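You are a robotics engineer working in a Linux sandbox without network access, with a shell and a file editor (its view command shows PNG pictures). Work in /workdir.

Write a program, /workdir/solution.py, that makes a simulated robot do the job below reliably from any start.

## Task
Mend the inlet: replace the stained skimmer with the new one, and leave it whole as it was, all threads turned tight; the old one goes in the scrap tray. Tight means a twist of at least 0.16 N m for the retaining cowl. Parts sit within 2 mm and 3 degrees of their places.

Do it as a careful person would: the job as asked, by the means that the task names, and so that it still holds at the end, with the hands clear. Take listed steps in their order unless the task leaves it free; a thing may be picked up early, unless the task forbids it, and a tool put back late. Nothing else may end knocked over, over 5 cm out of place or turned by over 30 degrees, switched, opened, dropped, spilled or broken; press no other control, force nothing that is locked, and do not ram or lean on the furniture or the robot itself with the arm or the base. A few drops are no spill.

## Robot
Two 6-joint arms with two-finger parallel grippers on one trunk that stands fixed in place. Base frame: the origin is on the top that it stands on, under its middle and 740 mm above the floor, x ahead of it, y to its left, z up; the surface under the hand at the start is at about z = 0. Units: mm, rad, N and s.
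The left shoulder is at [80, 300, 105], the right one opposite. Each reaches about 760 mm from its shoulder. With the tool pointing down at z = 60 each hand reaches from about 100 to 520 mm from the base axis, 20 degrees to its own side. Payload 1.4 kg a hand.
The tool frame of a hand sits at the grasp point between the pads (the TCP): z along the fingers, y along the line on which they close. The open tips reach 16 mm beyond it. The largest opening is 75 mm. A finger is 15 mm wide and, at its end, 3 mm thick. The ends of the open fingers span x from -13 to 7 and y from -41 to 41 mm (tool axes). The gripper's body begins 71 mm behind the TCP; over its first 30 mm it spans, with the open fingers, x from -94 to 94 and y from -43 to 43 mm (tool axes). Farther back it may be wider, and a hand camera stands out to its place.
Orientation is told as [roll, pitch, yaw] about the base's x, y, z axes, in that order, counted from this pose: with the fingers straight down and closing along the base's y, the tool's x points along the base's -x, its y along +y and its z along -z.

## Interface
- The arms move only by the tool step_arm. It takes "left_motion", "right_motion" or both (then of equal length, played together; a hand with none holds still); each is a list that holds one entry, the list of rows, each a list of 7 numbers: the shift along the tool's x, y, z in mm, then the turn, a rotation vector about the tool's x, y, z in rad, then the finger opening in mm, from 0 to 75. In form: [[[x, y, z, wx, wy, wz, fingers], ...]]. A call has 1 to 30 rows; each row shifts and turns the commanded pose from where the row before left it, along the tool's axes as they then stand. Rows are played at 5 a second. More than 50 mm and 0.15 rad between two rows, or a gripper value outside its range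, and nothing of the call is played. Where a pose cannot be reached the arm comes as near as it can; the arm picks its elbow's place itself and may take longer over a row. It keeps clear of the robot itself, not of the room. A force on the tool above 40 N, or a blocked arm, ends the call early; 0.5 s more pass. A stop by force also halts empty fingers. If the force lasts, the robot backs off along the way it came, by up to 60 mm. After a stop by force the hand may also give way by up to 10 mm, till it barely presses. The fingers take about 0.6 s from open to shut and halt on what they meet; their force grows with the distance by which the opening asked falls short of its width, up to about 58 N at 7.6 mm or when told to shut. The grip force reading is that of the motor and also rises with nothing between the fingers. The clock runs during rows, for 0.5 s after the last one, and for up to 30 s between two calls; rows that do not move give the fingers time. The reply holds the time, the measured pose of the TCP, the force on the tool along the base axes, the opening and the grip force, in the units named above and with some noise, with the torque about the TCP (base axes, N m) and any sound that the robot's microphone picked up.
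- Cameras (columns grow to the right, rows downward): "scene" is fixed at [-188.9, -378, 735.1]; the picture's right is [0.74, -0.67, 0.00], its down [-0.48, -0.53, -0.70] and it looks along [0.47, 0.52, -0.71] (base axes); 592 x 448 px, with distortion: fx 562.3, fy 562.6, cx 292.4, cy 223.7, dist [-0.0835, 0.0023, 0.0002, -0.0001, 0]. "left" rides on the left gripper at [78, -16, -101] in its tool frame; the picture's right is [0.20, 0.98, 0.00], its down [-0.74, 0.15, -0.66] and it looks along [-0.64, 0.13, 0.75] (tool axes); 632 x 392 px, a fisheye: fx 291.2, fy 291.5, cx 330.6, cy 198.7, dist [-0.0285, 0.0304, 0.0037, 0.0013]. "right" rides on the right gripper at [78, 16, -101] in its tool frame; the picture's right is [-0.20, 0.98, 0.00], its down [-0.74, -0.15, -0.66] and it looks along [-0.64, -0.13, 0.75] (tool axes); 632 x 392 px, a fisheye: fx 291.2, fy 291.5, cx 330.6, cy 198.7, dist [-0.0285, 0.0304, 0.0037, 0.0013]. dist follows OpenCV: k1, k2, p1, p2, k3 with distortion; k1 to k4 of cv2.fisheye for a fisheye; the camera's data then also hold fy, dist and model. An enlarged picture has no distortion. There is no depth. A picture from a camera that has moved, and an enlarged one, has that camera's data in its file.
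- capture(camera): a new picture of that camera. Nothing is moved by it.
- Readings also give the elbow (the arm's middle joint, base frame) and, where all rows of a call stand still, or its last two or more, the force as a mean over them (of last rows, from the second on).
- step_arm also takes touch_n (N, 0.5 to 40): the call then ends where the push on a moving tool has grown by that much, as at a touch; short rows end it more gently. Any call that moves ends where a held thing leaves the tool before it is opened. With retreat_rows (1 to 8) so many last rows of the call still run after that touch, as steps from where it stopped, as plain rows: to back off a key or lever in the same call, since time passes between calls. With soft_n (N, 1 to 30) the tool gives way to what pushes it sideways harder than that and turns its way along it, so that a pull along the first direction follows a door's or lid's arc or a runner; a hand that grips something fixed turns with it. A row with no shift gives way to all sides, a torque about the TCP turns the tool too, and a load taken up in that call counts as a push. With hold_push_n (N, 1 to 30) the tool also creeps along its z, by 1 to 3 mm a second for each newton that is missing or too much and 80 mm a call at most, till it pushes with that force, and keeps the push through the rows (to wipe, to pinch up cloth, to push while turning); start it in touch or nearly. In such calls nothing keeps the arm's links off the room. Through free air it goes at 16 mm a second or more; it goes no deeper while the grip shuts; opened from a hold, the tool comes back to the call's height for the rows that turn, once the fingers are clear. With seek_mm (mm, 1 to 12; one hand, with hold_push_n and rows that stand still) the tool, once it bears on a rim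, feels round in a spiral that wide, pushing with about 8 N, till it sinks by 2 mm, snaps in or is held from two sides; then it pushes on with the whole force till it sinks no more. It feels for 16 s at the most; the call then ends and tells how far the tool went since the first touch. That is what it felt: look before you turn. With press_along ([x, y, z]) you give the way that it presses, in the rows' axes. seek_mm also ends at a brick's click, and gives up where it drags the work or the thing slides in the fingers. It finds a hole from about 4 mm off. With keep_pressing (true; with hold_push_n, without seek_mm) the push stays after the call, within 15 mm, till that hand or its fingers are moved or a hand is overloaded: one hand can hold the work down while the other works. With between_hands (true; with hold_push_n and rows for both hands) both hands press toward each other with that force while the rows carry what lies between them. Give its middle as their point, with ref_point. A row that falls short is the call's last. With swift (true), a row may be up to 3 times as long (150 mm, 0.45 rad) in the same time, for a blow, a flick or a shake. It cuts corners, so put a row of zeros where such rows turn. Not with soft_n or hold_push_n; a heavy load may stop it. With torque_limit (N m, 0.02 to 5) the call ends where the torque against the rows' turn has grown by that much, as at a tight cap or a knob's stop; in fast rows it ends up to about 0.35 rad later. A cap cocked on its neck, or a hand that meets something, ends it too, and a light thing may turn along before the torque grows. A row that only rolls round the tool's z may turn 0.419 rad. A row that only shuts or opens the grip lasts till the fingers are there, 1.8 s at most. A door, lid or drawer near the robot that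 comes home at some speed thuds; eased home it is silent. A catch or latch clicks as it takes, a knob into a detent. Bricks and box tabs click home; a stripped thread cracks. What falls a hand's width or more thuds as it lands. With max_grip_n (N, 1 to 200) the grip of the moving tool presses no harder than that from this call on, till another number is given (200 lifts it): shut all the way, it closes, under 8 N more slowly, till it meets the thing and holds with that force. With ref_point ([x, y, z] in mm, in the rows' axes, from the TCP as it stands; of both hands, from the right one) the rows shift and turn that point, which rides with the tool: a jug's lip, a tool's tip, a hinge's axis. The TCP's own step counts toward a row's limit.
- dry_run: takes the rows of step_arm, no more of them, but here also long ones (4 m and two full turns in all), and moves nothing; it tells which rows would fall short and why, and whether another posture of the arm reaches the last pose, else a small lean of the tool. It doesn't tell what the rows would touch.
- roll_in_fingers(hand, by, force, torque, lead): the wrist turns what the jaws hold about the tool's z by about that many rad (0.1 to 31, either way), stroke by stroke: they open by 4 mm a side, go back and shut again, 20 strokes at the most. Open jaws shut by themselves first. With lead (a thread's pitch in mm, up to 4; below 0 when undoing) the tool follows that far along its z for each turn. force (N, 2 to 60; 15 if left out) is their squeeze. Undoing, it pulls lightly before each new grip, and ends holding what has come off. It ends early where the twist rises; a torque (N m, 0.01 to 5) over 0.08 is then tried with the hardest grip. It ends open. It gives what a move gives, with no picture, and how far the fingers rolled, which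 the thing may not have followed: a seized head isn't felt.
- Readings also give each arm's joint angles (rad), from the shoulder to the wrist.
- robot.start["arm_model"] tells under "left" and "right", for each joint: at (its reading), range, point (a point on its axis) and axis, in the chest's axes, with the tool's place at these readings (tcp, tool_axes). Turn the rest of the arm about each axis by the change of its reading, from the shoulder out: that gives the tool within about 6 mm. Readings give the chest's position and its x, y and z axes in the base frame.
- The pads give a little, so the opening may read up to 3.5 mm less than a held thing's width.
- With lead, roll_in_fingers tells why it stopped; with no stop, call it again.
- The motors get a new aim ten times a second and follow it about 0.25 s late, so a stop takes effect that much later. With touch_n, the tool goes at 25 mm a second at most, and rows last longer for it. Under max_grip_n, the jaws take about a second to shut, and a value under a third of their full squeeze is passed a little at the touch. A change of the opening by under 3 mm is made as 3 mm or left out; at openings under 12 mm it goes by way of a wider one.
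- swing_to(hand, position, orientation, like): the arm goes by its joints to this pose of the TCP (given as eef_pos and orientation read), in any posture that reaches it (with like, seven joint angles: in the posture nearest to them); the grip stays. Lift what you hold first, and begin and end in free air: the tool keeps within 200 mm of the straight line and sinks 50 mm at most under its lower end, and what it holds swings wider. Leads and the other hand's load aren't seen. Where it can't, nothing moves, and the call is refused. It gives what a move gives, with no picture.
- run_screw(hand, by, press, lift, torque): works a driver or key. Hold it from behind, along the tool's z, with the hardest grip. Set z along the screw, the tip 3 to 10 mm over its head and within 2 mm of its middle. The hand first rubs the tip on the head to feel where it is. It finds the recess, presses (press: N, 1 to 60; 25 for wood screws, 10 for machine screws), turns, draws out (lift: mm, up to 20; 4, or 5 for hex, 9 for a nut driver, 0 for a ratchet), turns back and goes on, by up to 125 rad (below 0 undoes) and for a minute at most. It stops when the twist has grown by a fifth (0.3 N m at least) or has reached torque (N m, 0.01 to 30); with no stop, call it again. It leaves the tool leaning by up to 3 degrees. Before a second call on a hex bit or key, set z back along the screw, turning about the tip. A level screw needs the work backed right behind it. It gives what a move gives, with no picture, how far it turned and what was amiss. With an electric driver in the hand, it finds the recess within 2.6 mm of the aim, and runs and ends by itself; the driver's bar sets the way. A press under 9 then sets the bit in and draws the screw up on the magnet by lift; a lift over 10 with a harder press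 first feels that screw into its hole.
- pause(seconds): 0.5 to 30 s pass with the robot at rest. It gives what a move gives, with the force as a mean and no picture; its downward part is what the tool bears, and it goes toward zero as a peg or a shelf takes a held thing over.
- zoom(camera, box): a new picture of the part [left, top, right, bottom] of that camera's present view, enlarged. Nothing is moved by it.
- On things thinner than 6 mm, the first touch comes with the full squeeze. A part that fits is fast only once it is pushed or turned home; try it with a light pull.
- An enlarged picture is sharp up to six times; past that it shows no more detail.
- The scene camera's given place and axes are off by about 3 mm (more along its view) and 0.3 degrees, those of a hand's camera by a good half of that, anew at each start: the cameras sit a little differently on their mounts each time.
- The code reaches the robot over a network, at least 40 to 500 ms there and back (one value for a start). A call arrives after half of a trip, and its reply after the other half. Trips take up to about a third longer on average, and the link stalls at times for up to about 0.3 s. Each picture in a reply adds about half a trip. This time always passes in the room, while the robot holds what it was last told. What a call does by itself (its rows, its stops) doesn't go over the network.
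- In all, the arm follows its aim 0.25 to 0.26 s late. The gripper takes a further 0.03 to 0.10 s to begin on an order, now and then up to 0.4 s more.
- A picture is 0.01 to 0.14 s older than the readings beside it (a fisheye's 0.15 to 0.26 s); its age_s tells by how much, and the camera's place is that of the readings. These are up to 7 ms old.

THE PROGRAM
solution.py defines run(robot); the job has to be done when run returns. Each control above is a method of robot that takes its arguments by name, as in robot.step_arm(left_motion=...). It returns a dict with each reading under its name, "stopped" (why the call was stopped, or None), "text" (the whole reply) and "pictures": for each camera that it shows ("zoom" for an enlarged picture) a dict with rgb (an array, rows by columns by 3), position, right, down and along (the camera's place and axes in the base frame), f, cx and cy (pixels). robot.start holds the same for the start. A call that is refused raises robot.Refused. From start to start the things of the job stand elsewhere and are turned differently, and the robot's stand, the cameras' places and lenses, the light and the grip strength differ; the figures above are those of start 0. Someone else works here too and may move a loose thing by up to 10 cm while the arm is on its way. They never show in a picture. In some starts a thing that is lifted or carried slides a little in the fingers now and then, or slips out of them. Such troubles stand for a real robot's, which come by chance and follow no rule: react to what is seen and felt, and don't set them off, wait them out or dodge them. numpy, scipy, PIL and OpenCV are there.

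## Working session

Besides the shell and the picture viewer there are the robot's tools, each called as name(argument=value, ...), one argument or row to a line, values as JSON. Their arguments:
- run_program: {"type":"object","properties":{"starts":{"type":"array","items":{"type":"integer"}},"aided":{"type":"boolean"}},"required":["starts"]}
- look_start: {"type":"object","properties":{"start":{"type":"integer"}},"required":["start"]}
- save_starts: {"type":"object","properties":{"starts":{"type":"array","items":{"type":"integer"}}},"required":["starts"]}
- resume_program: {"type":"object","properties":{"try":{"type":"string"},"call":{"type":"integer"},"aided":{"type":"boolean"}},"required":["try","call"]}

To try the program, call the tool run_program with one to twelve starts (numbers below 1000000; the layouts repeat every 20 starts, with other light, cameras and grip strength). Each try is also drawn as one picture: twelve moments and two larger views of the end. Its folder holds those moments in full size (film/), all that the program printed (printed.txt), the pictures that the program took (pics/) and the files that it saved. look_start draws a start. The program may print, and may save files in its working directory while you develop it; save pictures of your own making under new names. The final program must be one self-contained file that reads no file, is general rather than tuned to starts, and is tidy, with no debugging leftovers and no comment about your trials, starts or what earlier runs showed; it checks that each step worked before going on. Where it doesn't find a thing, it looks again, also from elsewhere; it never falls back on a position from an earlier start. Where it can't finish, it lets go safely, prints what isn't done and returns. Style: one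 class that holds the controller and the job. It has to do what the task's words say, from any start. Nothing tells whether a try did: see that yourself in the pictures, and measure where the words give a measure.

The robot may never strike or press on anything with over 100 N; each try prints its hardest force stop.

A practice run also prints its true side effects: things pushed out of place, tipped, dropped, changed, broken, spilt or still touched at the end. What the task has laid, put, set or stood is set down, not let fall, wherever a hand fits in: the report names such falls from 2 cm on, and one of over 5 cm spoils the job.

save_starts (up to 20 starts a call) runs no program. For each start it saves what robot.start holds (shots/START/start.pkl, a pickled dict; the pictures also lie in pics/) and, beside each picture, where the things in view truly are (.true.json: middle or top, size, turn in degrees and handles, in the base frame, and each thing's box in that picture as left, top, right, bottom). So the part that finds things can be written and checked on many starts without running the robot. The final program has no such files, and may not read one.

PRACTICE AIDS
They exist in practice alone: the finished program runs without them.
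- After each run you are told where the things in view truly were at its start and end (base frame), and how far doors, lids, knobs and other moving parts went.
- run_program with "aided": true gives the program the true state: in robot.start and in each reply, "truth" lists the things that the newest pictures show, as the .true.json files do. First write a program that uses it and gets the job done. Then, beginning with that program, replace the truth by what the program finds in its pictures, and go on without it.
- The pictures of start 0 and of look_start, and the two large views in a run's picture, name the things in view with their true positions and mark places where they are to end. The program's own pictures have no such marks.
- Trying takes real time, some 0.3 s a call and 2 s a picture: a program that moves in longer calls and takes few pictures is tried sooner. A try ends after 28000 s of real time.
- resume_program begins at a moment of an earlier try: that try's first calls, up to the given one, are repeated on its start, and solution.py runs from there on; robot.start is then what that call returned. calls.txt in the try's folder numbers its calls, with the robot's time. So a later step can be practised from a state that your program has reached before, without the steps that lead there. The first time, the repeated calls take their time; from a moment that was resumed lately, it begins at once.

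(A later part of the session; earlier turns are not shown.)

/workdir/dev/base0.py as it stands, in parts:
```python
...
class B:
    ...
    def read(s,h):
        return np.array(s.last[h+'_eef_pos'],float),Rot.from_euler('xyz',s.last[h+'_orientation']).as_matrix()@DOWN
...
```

```bash
cd /workdir/dev; sed -n 1330,1727p core5.py
```

```text
        return False

    def unscrew_cowl(self, hand):
        self.straddle(hand, COWL, self.stroke_ends(hand)[0])
        self.clasp(hand, COWL)
        for number in range(12):
            if self.cowl_is_free(hand):
                del self.built[COWL]
                self.check_grip(COWL)
                self.raise_off(COWL)
                return
            start, end = self.stroke_ends(hand)
            if number:
                self.regrip_cowl(hand, start)
            loosened = self.built[COWL] > PARTS[COWL]["seat"] + THREAD_PITCH
            self.turn_cowl(end - start, 0.13, torque_limit=0.35 if loosened else 1.5)
        raise RuntimeError(f"the {COWL} does not come off")

    def screw_cowl(self, hand):
        if COWL in self.built:
            self.straddle(hand, COWL, self.stroke_ends(hand)[1])
            self.clasp(hand, COWL, TURNING_GRIP)
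        else:
            self.pick(COWL)
            self.seat(COWL, PARTS[COWL]["seat"] + THREAD_LENGTH, self.stroke_ends(hand)[1])
            self.built[COWL] = self.where(COWL)[2, 3] - self.poses[BLOCK][2, 3]
        for number in range(12):
            end, start = self.stroke_ends(hand)
            if number:
                self.regrip_cowl(hand, start, TURNING_GRIP if number < 7 else 200.0)
            stopped = self.turn_cowl(end - start, 0.08, torque_limit=0.25) > end - start + 0.06
            if self.cowl_rise(hand) < 1.2 and (stopped or number >= 7) and self.tighten_cowl(hand):
                self.release(COWL)
                self.withdraw(hand, COWL)
                return
        raise RuntimeError(f"the {COWL} does not get tight")

    def tighten_cowl(self, hand):
        """Turns on in small steps till the twist is well over what is asked, or begins to carry the block along."""
        self.regrip_cowl(hand, self.stroke_ends(hand)[1] - 1.0)
        before = None
        for _ in range(24):
            self.play(hand, [[0.0, 0.0, 0.0, 0.0, 0.0, 0.03, 0.0]] + self.still(hand, 1))
            self.find(hand, BLOCK)
            before = heading(self.poses[BLOCK]) if before is None else before
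            twist, dragged = self.state[hand + "_torque"][2], wrap(before - heading(self.poses[BLOCK]))
            if twist > 0.55 or twist > 0.25 and dragged > 0.015:
                return True
        return False

    # ---- putting things right after a slip

    def suspects(self, view, piece):
        """Places in a view where the middle of a piece may be: at round things and at things of its colour."""
        centre, eye = self.astray[piece], view["eye"][:3, 3]
        rounds = [carry(pose, middle(piece)) for pose in self.scan(view, piece, centre, 190.0)]
        marks = sum(zip_longest(rounds, islice(blobs(view, piece, centre, 260.0), 4)), ())
        places = []
        for mark in (mark for mark in marks if mark is not None):
            ray = eye + (mark - eye) * (eye[2] - np.arange(80.0, 0, -2)[:, None]) / (eye[2] - mark[2])
            places.append(next(point for point in ray if point[2] < self.ground(point) + middle(piece)[2] + 6))
        taken = []
        for place in [*places, carry(self.on_inlet(piece), middle(piece))]:
            match = of_hue(view, piece, place + grid(steps(15, 3), steps(15, 3), [0]))
            if match.sum() > 20 and place[0] < self.poses[BLOCK][0, 3] + 90 and all(np.linalg.norm(place - other) > 9 for other in taken):
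                taken.append(place)
                yield place

    def credible(self, view, piece, pose):
        """Tells whether a piece could lie so: it has its colour there, runs into nothing and is not where another is known to be."""
        centre, corners = carry(pose, middle(piece)), carry(pose, corner_rings(piece)[:, :3])
        others = [carry(self.where(name), middle(part) + UP * FLANGE * number)
                  for name in (*self.built, *self.loose()) for number, part in enumerate(PARTS[name]["pieces"])]
        apart = piece == COWL or all((np.abs(centre - other) > [10, 10, 6.5]).any() for other in others)
        return apart and min(corners[:, 2].min(), self.clearance(corners, inside=self.beneath(centre))) > -7 and colours_match(view, piece, pose)

    def found(self, hand, name, pose):
        """Notes where a part that was astray has turned up. If it sits on its seat, it counts as built."""
        self.astray = {piece: place for piece, place in self.astray.items() if piece not in PARTS[name]["pieces"]}
        self.poses[name] = frame(pose[:3, 3]) if stands(pose) else pose
        height = self.on_inlet(name)[2, 3] - self.poses[BLOCK][2, 3]
        if stands(pose) and np.linalg.norm(gap(pose, self.on_inlet(name))[:3]) < 6 and (name == COWL or self.seated(hand, name)):
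            self.built[name] = height
            del self.poses[name]

    def find_lots(self, hand, view, centre):
        """Looks for pieces of the stack that still stand on one another."""
        for name, part in PARTS.items():
            if len(part["pieces"]) > 1 and {*part["pieces"]} <= {*self.astray}:
                guesses = [self.grounded(guess[:3, 3]) for guess in self.scan(view, name, centre, 190.0, 0.4)]
                guesses = [guess for guess in guesses if self.clearance(carry(guess, [UP]), inside=self.beneath(guess[:3, 3])) > 0]
                if any(self.observe(hand, name, guess) for guess in [*guesses, self.on_inlet(name)]):
                    self.found(hand, name, self.poses[name])

    def find_scrap(self, hand, view):
        """Looks for the stained skimmer in the scrap tray by its colour alone, for there it may lie in any way."""
        places = carry(self.poses[SCRAP], grid(steps(42, 7), steps(35, 7), [TRAY_FLOOR]))
        counts = [of_hue(view, OLD, place + middle(OLD) + grid(steps(12, 3), steps(12, 3), [0])).sum() for place in places]
        if max(counts) > 40:
            self.found(hand, OLD, frame(places[np.argmax(counts)]))

    def close_view(self, hand, piece, centre):
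        return self.view(hand, centre + np.vstack([np.eye(3), -np.eye(3)]) * (PIECES[piece]["tiers"][0][0] * 1.5 + 18))

    def gather_clues(self, hand, overview, piece):
        """Ways in which a piece may lie, each as score, piece, pose and the view that shows it. One that plainly stands is found."""
        clues = []
        for place in self.suspects(overview, piece):
            view = self.close_view(hand, piece, place)
            ways = [(score, pose) for score, pose in tumbled(view, piece, place, 12.0) if score > 0.3 and self.credible(view, piece, pose)]
            if ways and stands(ways[0][1]) and all(pose[2, 2] > 0.95 or score < ways[0][0] - 0.1 for score, pose in ways):
                if self.observe(hand, piece, frame(ways[0][1][:3, 3])):
                    self.found(hand, piece, self.poses[piece])
                    return []
            clues += [(score, piece, pose, view) for score, pose in ways[:3]]
            if ways and ways[0][0] > 0.5:
                break
        return clues

    def confirm(self, hand, clues):
        """Notes the poses of those pieces whose clues hold from this new side, the surest first."""
        rated = []
        for score, piece, pose, earlier in clues:
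            view = self.close_view(hand, piece, carry(pose, middle(piece)))
            again, seen = polish(view, piece, pose, 8.0)
            pose = triangulate(piece, [(earlier, pose), (view, seen)])
            if again > 0.3 and score + again > 0.8 and pose is not None:
                rated.append((score + again, piece, pose, view))
        for _, piece, pose, view in sorted(rated, key=lambda clue: -clue[0]):
            if piece in self.astray and self.credible(view, piece, pose):
                height = carry(pose, corner_rings(piece)[:, :3])[:, 2].min() - self.ground(carry(pose, middle(piece)))
                self.found(hand, piece, moved(pose, -UP * height) if abs(height) < 5 else pose)

    def seek(self):
        """Looks round for the pieces that are astray, till all are found or one that was found has to be taken up first."""
        clues = []
        for number, yaw in enumerate([0.0, -1.3, 0.8, -2.4] * 4):
            if not self.astray or number > 3 and self.awkward():
                return
            piece, centre = next(iter(self.astray.items()))
            place = clues[0][2][:3, 3] if number % 2 and clues else centre + [*ROUND[number // 2], 0]
            hand = self.hand_at[SPARES if place[1] * SIDE[self.hand_at[SPARES]] > -70 else SCRAP]
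            if not self.hover(hand, place, yaw * SIDE[hand]):
                continue
            self.observe(hand, BLOCK)
            view = self.view(hand)
            if OLD in self.astray and hand == self.hand_for(OLD) and self.observe(hand, SCRAP, reach=12.0):
                self.find_scrap(hand, view)
            self.find_lots(hand, view, centre)
            self.confirm(hand, [clue for clue in clues if clue[1] in self.astray][:10])
            clues = sorted((clue for piece in list(self.astray) for clue in self.gather_clues(hand, view, piece)), key=lambda clue: -clue[0])

    def awkward(self):
        """The loose parts that their hand cannot take as they lie, or that lie on the block or on something else."""
        names = []
        for name in self.loose():
            foot = self.poses[name][:3, 3]
            if name == OLD and self.scrapped():
                continue
            if (not stands(self.poses[name]) or foot[2] > TRAY_FLOOR + 4
                    or self.choose_yaw(self.hand_for(name), [foot + UP * PARTS[name]["grasp"]], name)[1] < 0):
                names.append(name)
        return names

    def rate_slanted(self, hand, pose, hull, name):
        """The merit of a pose of the hand by the room round it. Wrist and elbow keep off the robot, and the leaflet leans back behind the block."""
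        points, (_, _, elbow, wrist, _, _) = carry(pose, hull), self.chain(hand, self.solve(hand, pose)[0])[2]
        robot = 6 + min(wrist[0] - min(140.0, pose[0, 3]), 130 + SIDE[hand] * wrist[1], elbow[0])
        leaflet = self.poses[BLOCK][0, 3] + 70 - (points @ [1, 0, -0.3]).max()
        return 3 * min(6.0, robot, leaflet, self.clearance(points, name, self.beneath(pose[:3, 3]))) - self.strain(hand, pose)

    def holds_on(self, name):
        """Ways to take a part however it lies, each as merit, name, hand and the tool's pose. The best lie along its axis."""
        pose = self.poses[name]
        centre, hull = carry(pose, middle(PARTS[name]["pieces"][0])), self.hull(None, PARTS[name]["opening"])
        for yaw, slant in grid(np.arctan2(pose[1, 2], pose[0, 2]) + np.arange(12) * np.pi / 6, steps(SLANT, SLANT / 5)):
            tool = upright(centre, yaw) @ frame(turn=[0, slant, 0]) @ frame(-PINCH * UP)
            rise = max(0.0, self.rise_to_clear(carry(tool, hull), 1.5, name, self.beneath(centre)))
            if abs(tool[:3, 1] @ pose[:3, 2]) < 0.2 and rise < 12:
                tool = moved(tool, UP * min(rise, 8.0))
                askew = np.arccos(np.clip(-tool[:3, 2] @ pose[:3, 2], -1, 0.98))
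                cost = 5 * max(0.0, rise - 4.5) + 25 * (name != OLD) * min(askew, np.pi + 0.2 - askew) + 4 * abs(slant)
                merits = {hand: self.rate_slanted(hand, tool, hull, name) + 3 * (hand == self.hand_for(name)) for hand in SIDE}
                yield from ((merit - cost, name, hand, tool) for hand, merit in merits.items() if merit > -12)

    def take_up(self, name, hand, tool):
        """Takes a part with the tool at this pose. What lies close by may be moved too, and is to be looked for anew."""
        pose = self.poses[name]
        self.make_way_for(hand)
        self.opening[hand] = PARTS[name]["opening"]
        self.travel(hand, moved(tool, 40 * UP))
        self.move(hand, moved(tool, 15 * UP), 8.0, 1.5)
        for other in self.loose():
            if np.linalg.norm(self.poses[other][:3, 3] - pose[:3, 3]) < 45:
                self.lose(other)
        with suppress(RuntimeError):
            self.move(hand, tool, 3.0, 1.5)
        self.held[name] = (hand, inverse(self.tool(hand)) @ pose)
        self.grip(hand, 0)
        self.astray = {piece: place for piece, place in self.astray.items() if piece not in PARTS[name]["pieces"]}
        if name != OLD and self.held[name][1][2, 2] > 0.8 and self.spans(hand, name):
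            self.hand_over(name)

    def meetings(self, name):
        """Poses in free air in which the other hand faces the top of a held piece: merit, the piece's pose and its grip in that hand."""
        (giver, grip), hull = self.held[name], self.hull(None, PARTS[name]["opening"])
        across = heading(inverse(grip))
        for x, y, spin, side in grid([230, 260, 290, 320], [-40, 0, 40], np.arange(0.5, 4) * np.pi / 2, [1, -1]):
            pose = frame([x, y, 200], [SIDE[giver] * np.pi / 2, 0, 0]) @ frame(turn=UP * (spin - across))
            tool = upright(middle(name) + PINCH * UP, across + side * np.pi / 2)
            stations = (giver, pose @ inverse(grip)), (OTHER[giver], pose @ frame(45 * UP) @ tool)
            yield sum(self.rate_slanted(hand, station, hull, name) for hand, station in stations), pose, inverse(tool)

    def hand_over(self, name):
        """Turns over a piece that is upside down in one hand by passing it to the other."""
        giver, taker = self.held[name][0], OTHER[self.held[name][0]]
        _, pose, grip = max(self.meetings(name), key=lambda meeting: meeting[0])
        try:
            self.rest(giver)
            self.swing(giver, pose @ inverse(self.held[name][1]))
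            self.opening[taker] = min(75.0, PARTS[name]["opening"] + 10)
            self.swing(taker, pose @ frame(45 * UP) @ inverse(grip))
            for distance in (20.0, 0.0):
                score, pose = polish(self.close_view(taker, name, carry(pose, middle(name))), name, pose, 15.0)
                if score < 0.25:
                    raise RuntimeError(f"the {name} is not to be made out in the fingers")
                self.move(taker, pose @ frame(distance * UP) @ inverse(grip), 4.0, 1.5)
            self.grip(taker, 0)
            if self.spans(taker, name):
                self.held[name] = (taker, grip)
            self.grip(OTHER[self.held[name][0]], 75.0)
        finally:
            for hand in sorted(SIDE, key=lambda hand: self.load(hand) == name):
                self.rest(hand)

    def ways_down(self, name, foot, wanted):
        """Poses of the tool that rest a held part on a place and lean toward a wanted slant, each with its merit."""
        (hand, grip), bearing = self.held[name], self.bearing(self.held[name][0], foot)
        hull, turned = self.hull(hand, PARTS[name]["opening"]), self.yaw(hand, self.tool(hand))
        for yaw, slant in grid(bearing + steps(2.1, 0.3), np.unique(np.clip(wanted, -SLANT, SLANT) * np.linspace(0, 1, 6))):
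            tool = upright(foot, yaw) @ frame(turn=[0, slant, 0])
            tool = moved(tool, foot - carry(tool @ grip, middle(name)))
            tool = moved(tool, UP * (foot[2] - carry(tool, hull)[:, 2].min()))
            yield self.rate_slanted(hand, tool, hull, name) - 25 * abs(wanted - slant) - 0.5 * abs(yaw - turned), tool

    def unload(self, name):
        """Puts down whatever a hand holds of a part, as nearly upright as can be, to be looked at anew. Scrap goes to its tray."""
        if stands(self.where(name)):
            with suppress(RuntimeError):
                self.measure_grip(name)
        hand, grip = self.held[name]
        tool = self.tool(hand)
        self.move(hand, moved(tool, UP * max(10.0, self.safe_height(hand, tool, 20.0) - tool[2, 3])), 4.0)
        if name == OLD and hand == self.hand_for(OLD):
            places, wanted = [self.carry_to_scrap()], 0.0
        else:
            wanted = np.arctan2(grip[0, 2], -grip[2, 2])
            places = self.free_places(name, 10 if abs(wanted) > 0.3 else 1, self.scene())
        ways = [(merit - 0.5 * rank, tool) for rank, foot in enumerate(places) for merit, tool in self.ways_down(name, foot, wanted)]
        tool = max(ways, key=lambda way: way[0])[1]
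        self.travel(hand, moved(tool, 30 * UP), 20.0)
        lowest = moved(tool, UP * (places[0][2] - carry(tool, self.hull(hand, self.state[hand + "_width"], laden=False))[:, 2].min()))
        for _ in range(2):
            self.play(hand, self.rows_to(hand, lowest, 2.0), touch_n=5.0)
        self.play(hand, self.still(hand, 6), hold_push_n=5.0, press_along=[*map(float, -tool[2, :3])])
        self.lose(name)
        self.grip(hand, PARTS[name]["opening"])
        self.move(hand, moved(self.tool(hand), 50 * UP), 8.0)

    def empty_hands(self):
        for name in list(self.held):
            if name in self.built:
                self.release(name)
            else:
                self.unload(name)

    def check_inlet(self):
        """Tells whether the uppermost of the open inlet's parts still sits in its place."""
        if COWL in self.built or not self.built:
            return True
        hand, top = self.hand_at[SPARES], max(self.built, key=self.built.get)
        if any(self.hover(hand, self.poses[BLOCK][:3, 3], yaw * SIDE[hand]) and self.seated(hand, top) for yaw in (0.0, -1.3)):
            return True
        self.lose(top)
        return False

    def recover(self):
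        """Empties the hands, finds what has fallen and stands it where it can be taken again."""
        for _ in range(14):
            self.empty_hands()
            self.seek()
            holds = [hold for name in self.awkward() for hold in self.holds_on(name)]
            if holds:
                self.take_up(*max(holds, key=lambda hold: hold[0])[1:])
            elif self.astray or self.awkward():
                raise LookupError(f"the {' and the '.join([*self.astray, *self.awkward()])} cannot be got at")
            elif self.check_inlet():
                return
        raise LookupError("the parts cannot all be stood up")

    # ---- the job

    def find_spare(self):
        hand = self.hand_at[SPARES]
        self.make_way_for(hand)
        self.travel(hand, upright(self.poses[SPARES][:3, 3] * [1, 1, 0] + [-20, 0, 110], 0.0))
        self.find(hand, SPARES)
        self.find(hand, NEW, self.poses[SPARES])

    def remove_cowl(self):
        if COWL in self.built:
            self.unscrew_cowl(self.hand_for(COWL))
            self.set_down(COWL, *self.free_places(COWL))

    def remove_stack(self):
        for name in sorted({*self.built} - {OLD}, key=self.built.get, reverse=True):
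            self.pick(name)
            self.set_down(name, *self.free_places(name))

    def carry_to_scrap(self):
        """Brings the held stained skimmer over the scrap tray, and gives the middle of the tray's floor."""
        hand = self.hand_for(OLD)
        for _ in range(4):
            centre = self.poses[SCRAP][:3, 3] * [1, 1, 0]
            yaw = self.choose_yaw(hand, [centre + UP * (TRAY_FLOOR + PARTS[OLD]["grasp"])], OLD, wish=0.0)[0]
            self.travel(hand, upright(centre + 58 * UP, yaw))
            self.find(hand, SCRAP)
            if np.linalg.norm(self.poses[SCRAP][:2, 3] - centre[:2]) < 20:
                break
        return self.poses[SCRAP][:3, 3] + UP * TRAY_FLOOR

    def scrap_skimmer(self):
        if self.scrapped():
            return
        self.pick(OLD)
        self.set_down(OLD, self.carry_to_scrap())
        self.find(self.hand_for(OLD), SCRAP)
        if not self.scrapped():
            raise RuntimeError(f"the {OLD} is not in the {SCRAP}")

    def build(self, *pieces):
        """Fits those of the pieces that are not on the block, in their order."""
        for piece in pieces:
            for name in self.loose():
                if PARTS[name]["pieces"][0] == piece:
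                    self.fit_part(name)

    def close_inlet(self):
        self.build(NEW, *STACK)
        self.screw_cowl(self.hand_for(COWL))

    def insist(self, step):
        """Does a step. After trouble things are put right, and it is tried again."""
        for attempt in range(TRIES):
            try:
                if attempt:
                    self.recover()
                return step()
            except RuntimeError as trouble:
                if attempt == TRIES - 1:
                    raise
                print(f"Trying again: {trouble}.")

    def let_go(self):
        for _ in range(2):
            with suppress(RuntimeError, self.robot.Refused):
                self.empty_hands()
        for hand in SIDE:
            with suppress(RuntimeError, self.robot.Refused):
                if BLOCK in self.poses and not self.load(hand):
                    self.rest(hand)

    def mend(self):
        plan = [("find the inlet", self.find_inlet),
                ("look round with the right hand", lambda: self.survey("right")),
                ("look round with the left hand", lambda: self.survey("left")),
                ("find the new skimmer", self.find_spare),
                ("take the cowl off", self.remove_cowl),
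                ("take the rings and cones off", self.remove_stack),
                ("put the stained skimmer in the scrap tray", self.scrap_skimmer),
                ("fit the new skimmer", lambda: self.build(NEW)),
                ("fit the rings and cones", lambda: self.build(NEW, *STACK)),
                ("screw the cowl on tight", self.close_inlet)]
        for hand in SIDE:
            self.find_camera_mount(hand)
        try:
            while plan:
                self.insist(plan[0][1])
                plan.pop(0)
        except (RuntimeError, LookupError, self.robot.Refused) as trouble:
            print(f"Stopped: {trouble}. Not done: {'; '.join(words for words, _ in plan)}.")
        self.let_go()
        if not plan:
            print("The inlet is mended.")


def run(robot):
    InletJob(robot).mend()
```

```bash
cd /workdir/dev; cp core5.py ../solution.py; cp core5.py core5_g.py; python3 -c "import ast;ast.parse(open('/workdir/solution.py').read())"
```

```text
(no output)
```

run_program(
  starts=[100,101,102,103,104,105,106,107,108,109,110,111],
)

```text
start 100: the program ran to its end; ended at 606 s after 368 calls; force stops 0; side effects: none; picture: runs/043_start100/film.png
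truly, at the start (base frame, mm): new skimmer middle [265.0, 184.0, 15.0], turned -12.0 degrees; gas cone middle [290.0, -10.0, 95.0], turned -90.0 degrees; retaining cowl middle [290.0, -10.0, 64.0], turned -90.0 degrees; scrap tray top [274.0, -166.0, 4.0], turned -98.0 degrees; yellow duster middle [408.0, 396.0, 17.0], its own corners [[301.0, 466.0, 1.0], [304.0, 364.0, 1.0], [497.0, 387.0, 1.0], [448.0, 505.0, 1.0]], 33% lying open; scrap tray middle [274.0, -166.0, 8.0], turned -98.0 degrees; spares tray middle [260.0, 166.0, 8.0], turned -81.0 degrees; ion inlet leaflet middle [533.0, -14.0, 133.0], turned -107.0 degrees; inlet block middle [290.0, -10.0, 24.0], turned -90.0 degrees
truly, at the end (base frame, mm): new skimmer middle [290.0, -10.0, 55.0], turned -14.0 degrees; gas cone middle [290.0, -10.0, 95.0], turned -84.0 degrees; retaining cowl middle [290.0, -10.0, 64.0], turned 10.0 degrees; stained skimmer middle [274.0, -166.0, 15.0], turned -89.0 degrees; scrap tray top [274.0, -166.0, 4.0], turned -98.0 degrees; spares tray middle [260.0, 166.0, 8.0], turned -81.0 degrees; scrap tray middle [274.0, -166.0, 8.0], turned -98.0 degrees; yellow duster middle [408.0, 396.0, 17.0], its own corners [[301.0, 466.0, 1.0], [304.0, 364.0, 1.0], [497.0, 387.0, 1.0], [448.0, 505.0, 1.0]], 33% lying open; inlet block middle [290.0, -10.0, 24.0], turned -90.0 degrees; ion inlet leaflet middle [533.0, -14.0, 133.0], turned -107.0 degrees
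The inlet is mended.

start 101: the program ran to its end; ended at 654 s after 365 calls; force stops 0; side effects: none; picture: runs/043_start101/film.png
truly, at the start (base frame, mm): new skimmer middle [249.0, 165.0, 15.0], turned 153.0 degrees; gas cone middle [290.0, -10.0, 95.0], turned -90.0 degrees; retaining cowl middle [290.0, -10.0, 64.0], turned -90.0 degrees; scrap tray top [304.0, -200.0, 4.0], turned -113.0 degrees; yellow duster middle [408.0, 396.0, 17.0], its own corners [[301.0, 466.0, 1.0], [304.0, 364.0, 1.0], [497.0, 387.0, 1.0], [448.0, 505.0, 1.0]], 33% lying open; scrap tray middle [304.0, -200.0, 8.0], turned -113.0 degrees; spares tray middle [260.0, 198.0, 8.0], turned -77.0 degrees; ion inlet leaflet middle [542.0, -98.0, 133.0], turned -76.0 degrees; inlet block middle [290.0, -10.0, 24.0], turned -90.0 degrees
truly, at the end (base frame, mm): new skimmer middle [290.0, -10.0, 55.0], turned 127.0 degrees; gas cone middle [290.0, -10.0, 95.0], turned -114.0 degrees; retaining cowl middle [290.0, -10.0, 64.0], turned 19.0 degrees; stained skimmer middle [303.0, -201.0, 15.0], turned -90.0 degrees; scrap tray top [304.0, -200.0, 4.0], turned -113.0 degrees; scrap tray middle [304.0, -200.0, 8.0], turned -113.0 degrees; spares tray middle [260.0, 198.0, 8.0], turned -77.0 degrees; yellow duster middle [408.0, 396.0, 17.0], its own corners [[301.0, 466.0, 1.0], [304.0, 364.0, 1.0], [497.0, 387.0, 1.0], [448.0, 505.0, 1.0]], 33% lying open; inlet block middle [290.0, -10.0, 24.0], turned -90.0 degrees; ion inlet leaflet middle [542.0, -98.0, 133.0], turned -76.0 degrees
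The inlet is mended.

start 102: the program ran to its end; ended at 648 s after 364 calls; force stops 0; side effects: none; picture: runs/043_start102/film.png
truly, at the start (base frame, mm): new skimmer middle [275.0, 227.0, 15.0], turned -120.0 degrees; gas cone middle [290.0, -10.0, 95.0], turned -90.0 degrees; retaining cowl middle [290.0, -10.0, 64.0], turned -90.0 degrees; scrap tray top [260.0, -213.0, 4.0], turned -113.0 degrees; yellow duster middle [408.0, 396.0, 17.0], its own corners [[301.0, 466.0, 1.0], [304.0, 364.0, 1.0], [497.0, 387.0, 1.0], [448.0, 505.0, 1.0]], 33% lying open; scrap tray middle [260.0, -213.0, 8.0], turned -113.0 degrees; spares tray middle [274.0, 188.0, 8.0], turned -111.0 degrees; ion inlet leaflet middle [507.0, -18.0, 133.0], turned -79.0 degrees; inlet block middle [290.0, -10.0, 24.0], turned -90.0 degrees
truly, at the end (base frame, mm): new skimmer middle [290.0, -10.0, 55.0], turned -124.0 degrees; gas cone middle [291.0, -10.0, 95.0], turned -115.0 degrees; retaining cowl middle [290.0, -10.0, 64.0], turned 149.0 degrees; stained skimmer middle [260.0, -213.0, 15.0], turned -87.0 degrees; scrap tray top [260.0, -213.0, 4.0], turned -113.0 degrees; scrap tray middle [260.0, -213.0, 8.0], turned -113.0 degrees; spares tray middle [274.0, 188.0, 8.0], turned -111.0 degrees; yellow duster middle [408.0, 396.0, 17.0], its own corners [[301.0, 466.0, 1.0], [304.0, 364.0, 1.0], [497.0, 387.0, 1.0], [448.0, 505.0, 1.0]], 33% lying open; inlet block middle [290.0, -10.0, 24.0], turned -90.0 degrees; ion inlet leaflet middle [507.0, -18.0, 133.0], turned -79.0 degrees
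The inlet is mended.

start 103: the program ran to its end; ended at 647 s after 374 calls; force stops 0; side effects: none; picture: runs/043_start103/film.png
truly, at the start (base frame, mm): new skimmer middle [242.0, 199.0, 15.0], turned 100.0 degrees; gas cone middle [290.0, -10.0, 95.0], turned -90.0 degrees; retaining cowl middle [290.0, -10.0, 64.0], turned -90.0 degrees; scrap tray top [271.0, -170.0, 4.0], turned -67.0 degrees; yellow duster middle [408.0, 396.0, 17.0], its own corners [[301.0, 466.0, 1.0], [304.0, 364.0, 1.0], [497.0, 387.0, 1.0], [448.0, 505.0, 1.0]], 33% lying open; ion inlet leaflet middle [480.0, -74.0, 133.0], turned -89.0 degrees; scrap tray middle [271.0, -170.0, 8.0], turned -67.0 degrees; spares tray middle [245.0, 180.0, 8.0], turned -82.0 degrees; inlet block middle [290.0, -10.0, 24.0], turned -90.0 degrees
truly, at the end (base frame, mm): new skimmer middle [290.0, -10.0, 55.0], turned 99.0 degrees; gas cone middle [289.0, -10.0, 95.0], turned -85.0 degrees; retaining cowl middle [290.0, -10.0, 64.0], turned 78.0 degrees; stained skimmer middle [271.0, -170.0, 15.0], turned -87.0 degrees; scrap tray top [271.0, -170.0, 4.0], turned -67.0 degrees; spares tray middle [245.0, 180.0, 8.0], turned -82.0 degrees; scrap tray middle [271.0, -170.0, 8.0], turned -67.0 degrees; yellow duster middle [408.0, 396.0, 17.0], its own corners [[301.0, 466.0, 1.0], [304.0, 364.0, 1.0], [497.0, 387.0, 1.0], [448.0, 505.0, 1.0]], 33% lying open; inlet block middle [290.0, -10.0, 24.0], turned -90.0 degrees; ion inlet leaflet middle [480.0, -74.0, 133.0], turned -89.0 degrees
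The inlet is mended.

start 104: the program ran to its end; ended at 1179 s after 547 calls; force stops 0; side effects: none; picture: runs/043_start104/film.png
truly, at the start (base frame, mm): new skimmer middle [255.0, 168.0, 15.0], turned 124.0 degrees; gas cone middle [290.0, -10.0, 95.0], turned -90.0 degrees; retaining cowl middle [290.0, -10.0, 64.0], turned -90.0 degrees; scrap tray top [331.0, -199.0, 4.0], turned -111.0 degrees; yellow duster middle [408.0, 396.0, 17.0], its own corners [[301.0, 466.0, 1.0], [304.0, 364.0, 1.0], [497.0, 387.0, 1.0], [448.0, 505.0, 1.0]], 33% lying open; scrap tray middle [331.0, -199.0, 8.0], turned -111.0 degrees; spares tray middle [280.0, 154.0, 8.0], turned -88.0 degrees; ion inlet leaflet middle [548.0, 65.0, 133.0], turned -81.0 degrees; inlet block middle [290.0, -10.0, 24.0], turned -90.0 degrees
truly, at the end (base frame, mm): new skimmer middle [290.0, -10.0, 55.0], turned 132.0 degrees; gas cone middle [290.0, -9.0, 95.0], turned -93.0 degrees; retaining cowl middle [290.0, -10.0, 64.0], turned 10.0 degrees; stained skimmer middle [330.0, -199.0, 15.0], turned -90.0 degrees; scrap tray top [331.0, -199.0, 4.0], turned -111.0 degrees; scrap tray middle [331.0, -199.0, 8.0], turned -111.0 degrees; spares tray middle [280.0, 151.0, 8.0], turned -88.0 degrees; yellow duster middle [408.0, 396.0, 17.0], its own corners [[301.0, 466.0, 1.0], [304.0, 364.0, 1.0], [497.0, 387.0, 1.0], [448.0, 505.0, 1.0]], 33% lying open; inlet block middle [290.0, -10.0, 24.0], turned -90.0 degrees; ion inlet leaflet middle [548.0, 65.0, 133.0], turned -81.0 degrees
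Trying again: the new skimmer slipped out of the fingers.
The inlet is mended.

start 105: the program ran to its end; ended at 617 s after 373 calls; force stops 0; side effects: none; picture: runs/043_start105/film.png
truly, at the start (base frame, mm): new skimmer middle [223.0, 166.0, 15.0], turned 133.0 degrees; gas cone middle [240.0, -10.0, 95.0], turned -90.0 degrees; retaining cowl middle [240.0, -10.0, 64.0], turned -90.0 degrees; scrap tray top [228.0, -205.0, 4.0], turned -74.0 degrees; yellow duster middle [358.0, 396.0, 17.0], its own corners [[251.0, 466.0, 1.0], [254.0, 364.0, 1.0], [447.0, 387.0, 1.0], [398.0, 505.0, 1.0]], 33% lying open; scrap tray middle [228.0, -205.0, 8.0], turned -74.0 degrees; spares tray middle [237.0, 190.0, 8.0], turned -78.0 degrees; ion inlet leaflet middle [501.0, 20.0, 133.0], turned -84.0 degrees; inlet block middle [240.0, -10.0, 24.0], turned -90.0 degrees
truly, at the end (base frame, mm): new skimmer middle [240.0, -10.0, 55.0], turned 132.0 degrees; gas cone middle [240.0, -9.0, 95.0], turned -141.0 degrees; retaining cowl middle [240.0, -10.0, 64.0], turned 57.0 degrees; stained skimmer middle [227.0, -204.0, 15.0], turned -90.0 degrees; scrap tray top [228.0, -205.0, 4.0], turned -74.0 degrees; scrap tray middle [228.0, -205.0, 8.0], turned -74.0 degrees; spares tray middle [237.0, 190.0, 8.0], turned -78.0 degrees; yellow duster middle [358.0, 396.0, 17.0], its own corners [[251.0, 466.0, 1.0], [254.0, 364.0, 1.0], [447.0, 387.0, 1.0], [398.0, 505.0, 1.0]], 33% lying open; inlet block middle [240.0, -10.0, 24.0], turned -90.0 degrees; ion inlet leaflet middle [501.0, 20.0, 133.0], turned -84.0 degrees
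The inlet is mended.

start 106: the program ran to its end; ended at 640 s after 360 calls; force stops 0; side effects: none; picture: runs/043_start106/film.png
truly, at the start (base frame, mm): new skimmer middle [273.0, 264.0, 15.0], turned -59.0 degrees; gas cone middle [290.0, 90.0, 95.0], turned -90.0 degrees; retaining cowl middle [290.0, 90.0, 64.0], turned -90.0 degrees; scrap tray top [263.0, -126.0, 4.0], turned -56.0 degrees; spares tray middle [288.0, 282.0, 8.0], turned -116.0 degrees; yellow duster middle [408.0, 496.0, 17.0], its own corners [[301.0, 566.0, 1.0], [304.0, 464.0, 1.0], [497.0, 487.0, 1.0], [448.0, 605.0, 1.0]], 33% lying open; scrap tray middle [263.0, -126.0, 8.0], turned -56.0 degrees; ion inlet leaflet middle [548.0, 92.0, 133.0], turned -75.0 degrees; inlet block middle [290.0, 90.0, 24.0], turned -90.0 degrees
truly, at the end (base frame, mm): new skimmer middle [290.0, 90.0, 55.0], turned -65.0 degrees; gas cone middle [290.0, 90.0, 95.0], turned -92.0 degrees; retaining cowl middle [290.0, 90.0, 64.0], turned 69.0 degrees; stained skimmer middle [263.0, -124.0, 15.0], turned -62.0 degrees; scrap tray top [263.0, -126.0, 4.0], turned -56.0 degrees; spares tray middle [291.0, 281.0, 8.0], turned -116.0 degrees; scrap tray middle [263.0, -126.0, 8.0], turned -56.0 degrees; inlet block middle [290.0, 90.0, 24.0], turned -90.0 degrees; yellow duster middle [408.0, 496.0, 17.0], its own corners [[301.0, 566.0, 1.0], [304.0, 464.0, 1.0], [497.0, 487.0, 1.0], [448.0, 605.0, 1.0]], 33% lying open; ion inlet leaflet middle [548.0, 92.0, 133.0], turned -75.0 degrees
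The inlet is mended.

start 107: the program ran to its end; ended at 744 s after 367 calls; force stops 0; side effects: none; picture: runs/043_start107/film.png
truly, at the start (base frame, mm): new skimmer middle [246.0, 123.0, 15.0], turned -180.0 degrees; gas cone middle [290.0, -10.0, 95.0], turned -90.0 degrees; retaining cowl middle [290.0, -10.0, 64.0], turned -90.0 degrees; scrap tray top [305.0, -195.0, 4.0], turned -98.0 degrees; yellow duster middle [408.0, 396.0, 17.0], its own corners [[301.0, 466.0, 1.0], [304.0, 364.0, 1.0], [497.0, 387.0, 1.0], [448.0, 505.0, 1.0]], 33% lying open; scrap tray middle [305.0, -195.0, 8.0], turned -98.0 degrees; spares tray middle [237.0, 165.0, 8.0], turned -70.0 degrees; ion inlet leaflet middle [543.0, -39.0, 133.0], turned -80.0 degrees; inlet block middle [290.0, -10.0, 24.0], turned -90.0 degrees
truly, at the end (base frame, mm): new skimmer middle [290.0, -10.0, 55.0], turned 175.0 degrees; gas cone middle [290.0, -9.0, 95.0], turned -84.0 degrees; retaining cowl middle [290.0, -10.0, 64.0], turned 91.0 degrees; stained skimmer middle [305.0, -195.0, 15.0], turned -95.0 degrees; scrap tray top [305.0, -195.0, 4.0], turned -98.0 degrees; spares tray middle [237.0, 165.0, 8.0], turned -70.0 degrees; scrap tray middle [305.0, -195.0, 8.0], turned -98.0 degrees; yellow duster middle [408.0, 396.0, 17.0], its own corners [[301.0, 466.0, 1.0], [304.0, 364.0, 1.0], [497.0, 387.0, 1.0], [448.0, 505.0, 1.0]], 33% lying open; inlet block middle [290.0, -10.0, 24.0], turned -90.0 degrees; ion inlet leaflet middle [543.0, -39.0, 133.0], turned -80.0 degrees
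The inlet is mended.

start 108: the program ran to its end; ended at 622 s after 369 calls; force stops 0; side effects: none; picture: runs/043_start108/film.png
truly, at the start (base frame, mm): new skimmer middle [287.0, 160.0, 15.0], turned -33.0 degrees; gas cone middle [290.0, -10.0, 95.0], turned -90.0 degrees; retaining cowl middle [290.0, -10.0, 64.0], turned -90.0 degrees; scrap tray top [269.0, -187.0, 4.0], turned -105.0 degrees; yellow duster middle [408.0, 396.0, 17.0], its own corners [[301.0, 466.0, 1.0], [304.0, 364.0, 1.0], [497.0, 387.0, 1.0], [448.0, 505.0, 1.0]], 33% lying open; scrap tray middle [269.0, -187.0, 8.0], turned -105.0 degrees; spares tray middle [255.0, 196.0, 8.0], turned -76.0 degrees; ion inlet leaflet middle [492.0, 53.0, 133.0], turned -90.0 degrees; inlet block middle [290.0, -10.0, 24.0], turned -90.0 degrees
truly, at the end (base frame, mm): new skimmer middle [290.0, -10.0, 55.0], turned -31.0 degrees; gas cone middle [290.0, -9.0, 95.0], turned -115.0 degrees; retaining cowl middle [290.0, -10.0, 64.0], turned 121.0 degrees; stained skimmer middle [269.0, -188.0, 15.0], turned -92.0 degrees; scrap tray top [269.0, -187.0, 4.0], turned -105.0 degrees; spares tray middle [258.0, 196.0, 8.0], turned -76.0 degrees; scrap tray middle [269.0, -187.0, 8.0], turned -105.0 degrees; yellow duster middle [408.0, 396.0, 17.0], its own corners [[301.0, 466.0, 1.0], [304.0, 364.0, 1.0], [497.0, 387.0, 1.0], [448.0, 505.0, 1.0]], 33% lying open; inlet block middle [290.0, -10.0, 24.0], turned -90.0 degrees; ion inlet leaflet middle [492.0, 53.0, 133.0], turned -90.0 degrees
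The inlet is mended.

start 109: the program ran to its end; ended at 654 s after 356 calls; force stops 0; side effects: none; picture: runs/043_start109/film.png
truly, at the start (base frame, mm): new skimmer middle [237.0, 140.0, 15.0], turned 24.0 degrees; gas cone middle [290.0, -10.0, 95.0], turned -90.0 degrees; retaining cowl middle [290.0, -10.0, 64.0], turned -90.0 degrees; scrap tray top [310.0, -172.0, 4.0], turned -72.0 degrees; yellow duster middle [408.0, 396.0, 17.0], its own corners [[301.0, 466.0, 1.0], [304.0, 364.0, 1.0], [497.0, 387.0, 1.0], [448.0, 505.0, 1.0]], 33% lying open; scrap tray middle [310.0, -172.0, 8.0], turned -72.0 degrees; spares tray middle [262.0, 150.0, 8.0], turned -116.0 degrees; ion inlet leaflet middle [500.0, -59.0, 133.0], turned -89.0 degrees; inlet block middle [290.0, -10.0, 24.0], turned -90.0 degrees
truly, at the end (base frame, mm): new skimmer middle [290.0, -10.0, 55.0], turned 27.0 degrees; gas cone middle [290.0, -10.0, 95.0], turned -93.0 degrees; retaining cowl middle [290.0, -10.0, 64.0], turned 26.0 degrees; stained skimmer middle [309.0, -172.0, 15.0], turned -93.0 degrees; scrap tray top [310.0, -172.0, 4.0], turned -72.0 degrees; scrap tray middle [310.0, -172.0, 8.0], turned -72.0 degrees; spares tray middle [262.0, 149.0, 8.0], turned -116.0 degrees; yellow duster middle [408.0, 396.0, 17.0], its own corners [[301.0, 466.0, 1.0], [304.0, 364.0, 1.0], [497.0, 387.0, 1.0], [448.0, 505.0, 1.0]], 33% lying open; inlet block middle [290.0, -10.0, 24.0], turned -90.0 degrees; ion inlet leaflet middle [500.0, -59.0, 133.0], turned -89.0 degrees
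The inlet is mended.

start 110: the program ran to its end; ended at 636 s after 372 calls; force stops 0; side effects: none; picture: runs/043_start110/film.png
truly, at the start (base frame, mm): new skimmer middle [278.0, 168.0, 15.0], turned -74.0 degrees; gas cone middle [290.0, -10.0, 95.0], turned -90.0 degrees; retaining cowl middle [290.0, -10.0, 64.0], turned -90.0 degrees; scrap tray top [279.0, -174.0, 4.0], turned -54.0 degrees; yellow duster middle [408.0, 396.0, 17.0], its own corners [[301.0, 466.0, 1.0], [304.0, 364.0, 1.0], [497.0, 387.0, 1.0], [448.0, 505.0, 1.0]], 33% lying open; scrap tray middle [279.0, -174.0, 8.0], turned -54.0 degrees; spares tray middle [285.0, 153.0, 8.0], turned -87.0 degrees; ion inlet leaflet middle [542.0, -79.0, 133.0], turned -90.0 degrees; inlet block middle [290.0, -10.0, 24.0], turned -90.0 degrees
truly, at the end (base frame, mm): new skimmer middle [290.0, -10.0, 55.0], turned -70.0 degrees; gas cone middle [290.0, -9.0, 95.0], turned -115.0 degrees; retaining cowl middle [290.0, -10.0, 64.0], turned 30.0 degrees; stained skimmer middle [278.0, -175.0, 15.0], turned -91.0 degrees; scrap tray top [279.0, -174.0, 4.0], turned -54.0 degrees; scrap tray middle [279.0, -174.0, 8.0], turned -54.0 degrees; spares tray middle [285.0, 150.0, 8.0], turned -87.0 degrees; yellow duster middle [408.0, 396.0, 17.0], its own corners [[301.0, 466.0, 1.0], [304.0, 364.0, 1.0], [497.0, 387.0, 1.0], [448.0, 505.0, 1.0]], 33% lying open; inlet block middle [290.0, -10.0, 24.0], turned -90.0 degrees; ion inlet leaflet middle [542.0, -79.0, 133.0], turned -90.0 degrees
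The inlet is mended.

start 111: the program ran to its end; ended at 687 s after 380 calls; force stops 0; side effects: none; picture: runs/043_start111/film.png
truly, at the start (base frame, mm): new skimmer middle [266.0, 146.0, 15.0], turned -1.0 degrees; gas cone middle [290.0, -10.0, 95.0], turned -90.0 degrees; retaining cowl middle [290.0, -10.0, 64.0], turned -90.0 degrees; scrap tray top [251.0, -214.0, 4.0], turned -91.0 degrees; yellow duster middle [408.0, 396.0, 17.0], its own corners [[301.0, 466.0, 1.0], [304.0, 364.0, 1.0], [497.0, 387.0, 1.0], [448.0, 505.0, 1.0]], 33% lying open; scrap tray middle [251.0, -214.0, 8.0], turned -91.0 degrees; spares tray middle [255.0, 167.0, 8.0], turned -74.0 degrees; ion inlet leaflet middle [494.0, -12.0, 133.0], turned -100.0 degrees; inlet block middle [290.0, -10.0, 24.0], turned -90.0 degrees
truly, at the end (base frame, mm): new skimmer middle [290.0, -10.0, 55.0], turned 1.0 degrees; white spacer ring middle [289.0, -10.0, 60.0], turned -93.0 degrees; sampling cone middle [289.0, -10.0, 73.0], turned -93.0 degrees; beige insulator ring middle [289.0, -10.0, 78.0], turned -93.0 degrees; gas cone middle [289.0, -10.0, 95.0], turned -93.0 degrees; retaining cowl middle [290.0, -10.0, 64.0], turned -25.0 degrees; stained skimmer middle [251.0, -214.0, 15.0], turned -96.0 degrees; scrap tray top [251.0, -214.0, 4.0], turned -91.0 degrees; scrap tray middle [251.0, -214.0, 8.0], turned -91.0 degrees; spares tray middle [255.0, 167.0, 8.0], turned -74.0 degrees; yellow duster middle [408.0, 396.0, 17.0], its own corners [[301.0, 466.0, 1.0], [304.0, 364.0, 1.0], [497.0, 387.0, 1.0], [448.0, 505.0, 1.0]], 33% lying open; inlet block middle [290.0, -10.0, 24.0], turned -90.0 degrees; ion inlet leaflet middle [494.0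, -12.0, 133.0], turned -100.0 degrees
Trying again: the retaining cowl is no longer where it was.
The inlet is mended.
```

```bash
cd /workdir/runs; ls 043_start104 | head; tail -15 043_start104/calls.txt | cut -c1-250; cat 043_start104/printed.txt
```

```text
calls.txt
film
film.png
pics
printed.txt
solution.py
533 1157.3 s zoom
534 1159.1 s step_arm
535 1159.4 s zoom
536 1161.1 s step_arm
537 1161.5 s zoom
538 1163.2 s step_arm
539 1163.5 s zoom
540 1165.3 s step_arm
541 1165.6 s zoom
542 1167.4 s step_arm
543 1167.7 s zoom
544 1170.1 s step_arm
545 1173.4 s step_arm
546 1174.7 s step_arm
547 1179.0 s step_arm
Trying again: the new skimmer slipped out of the fingers.
The inlet is mended.
```

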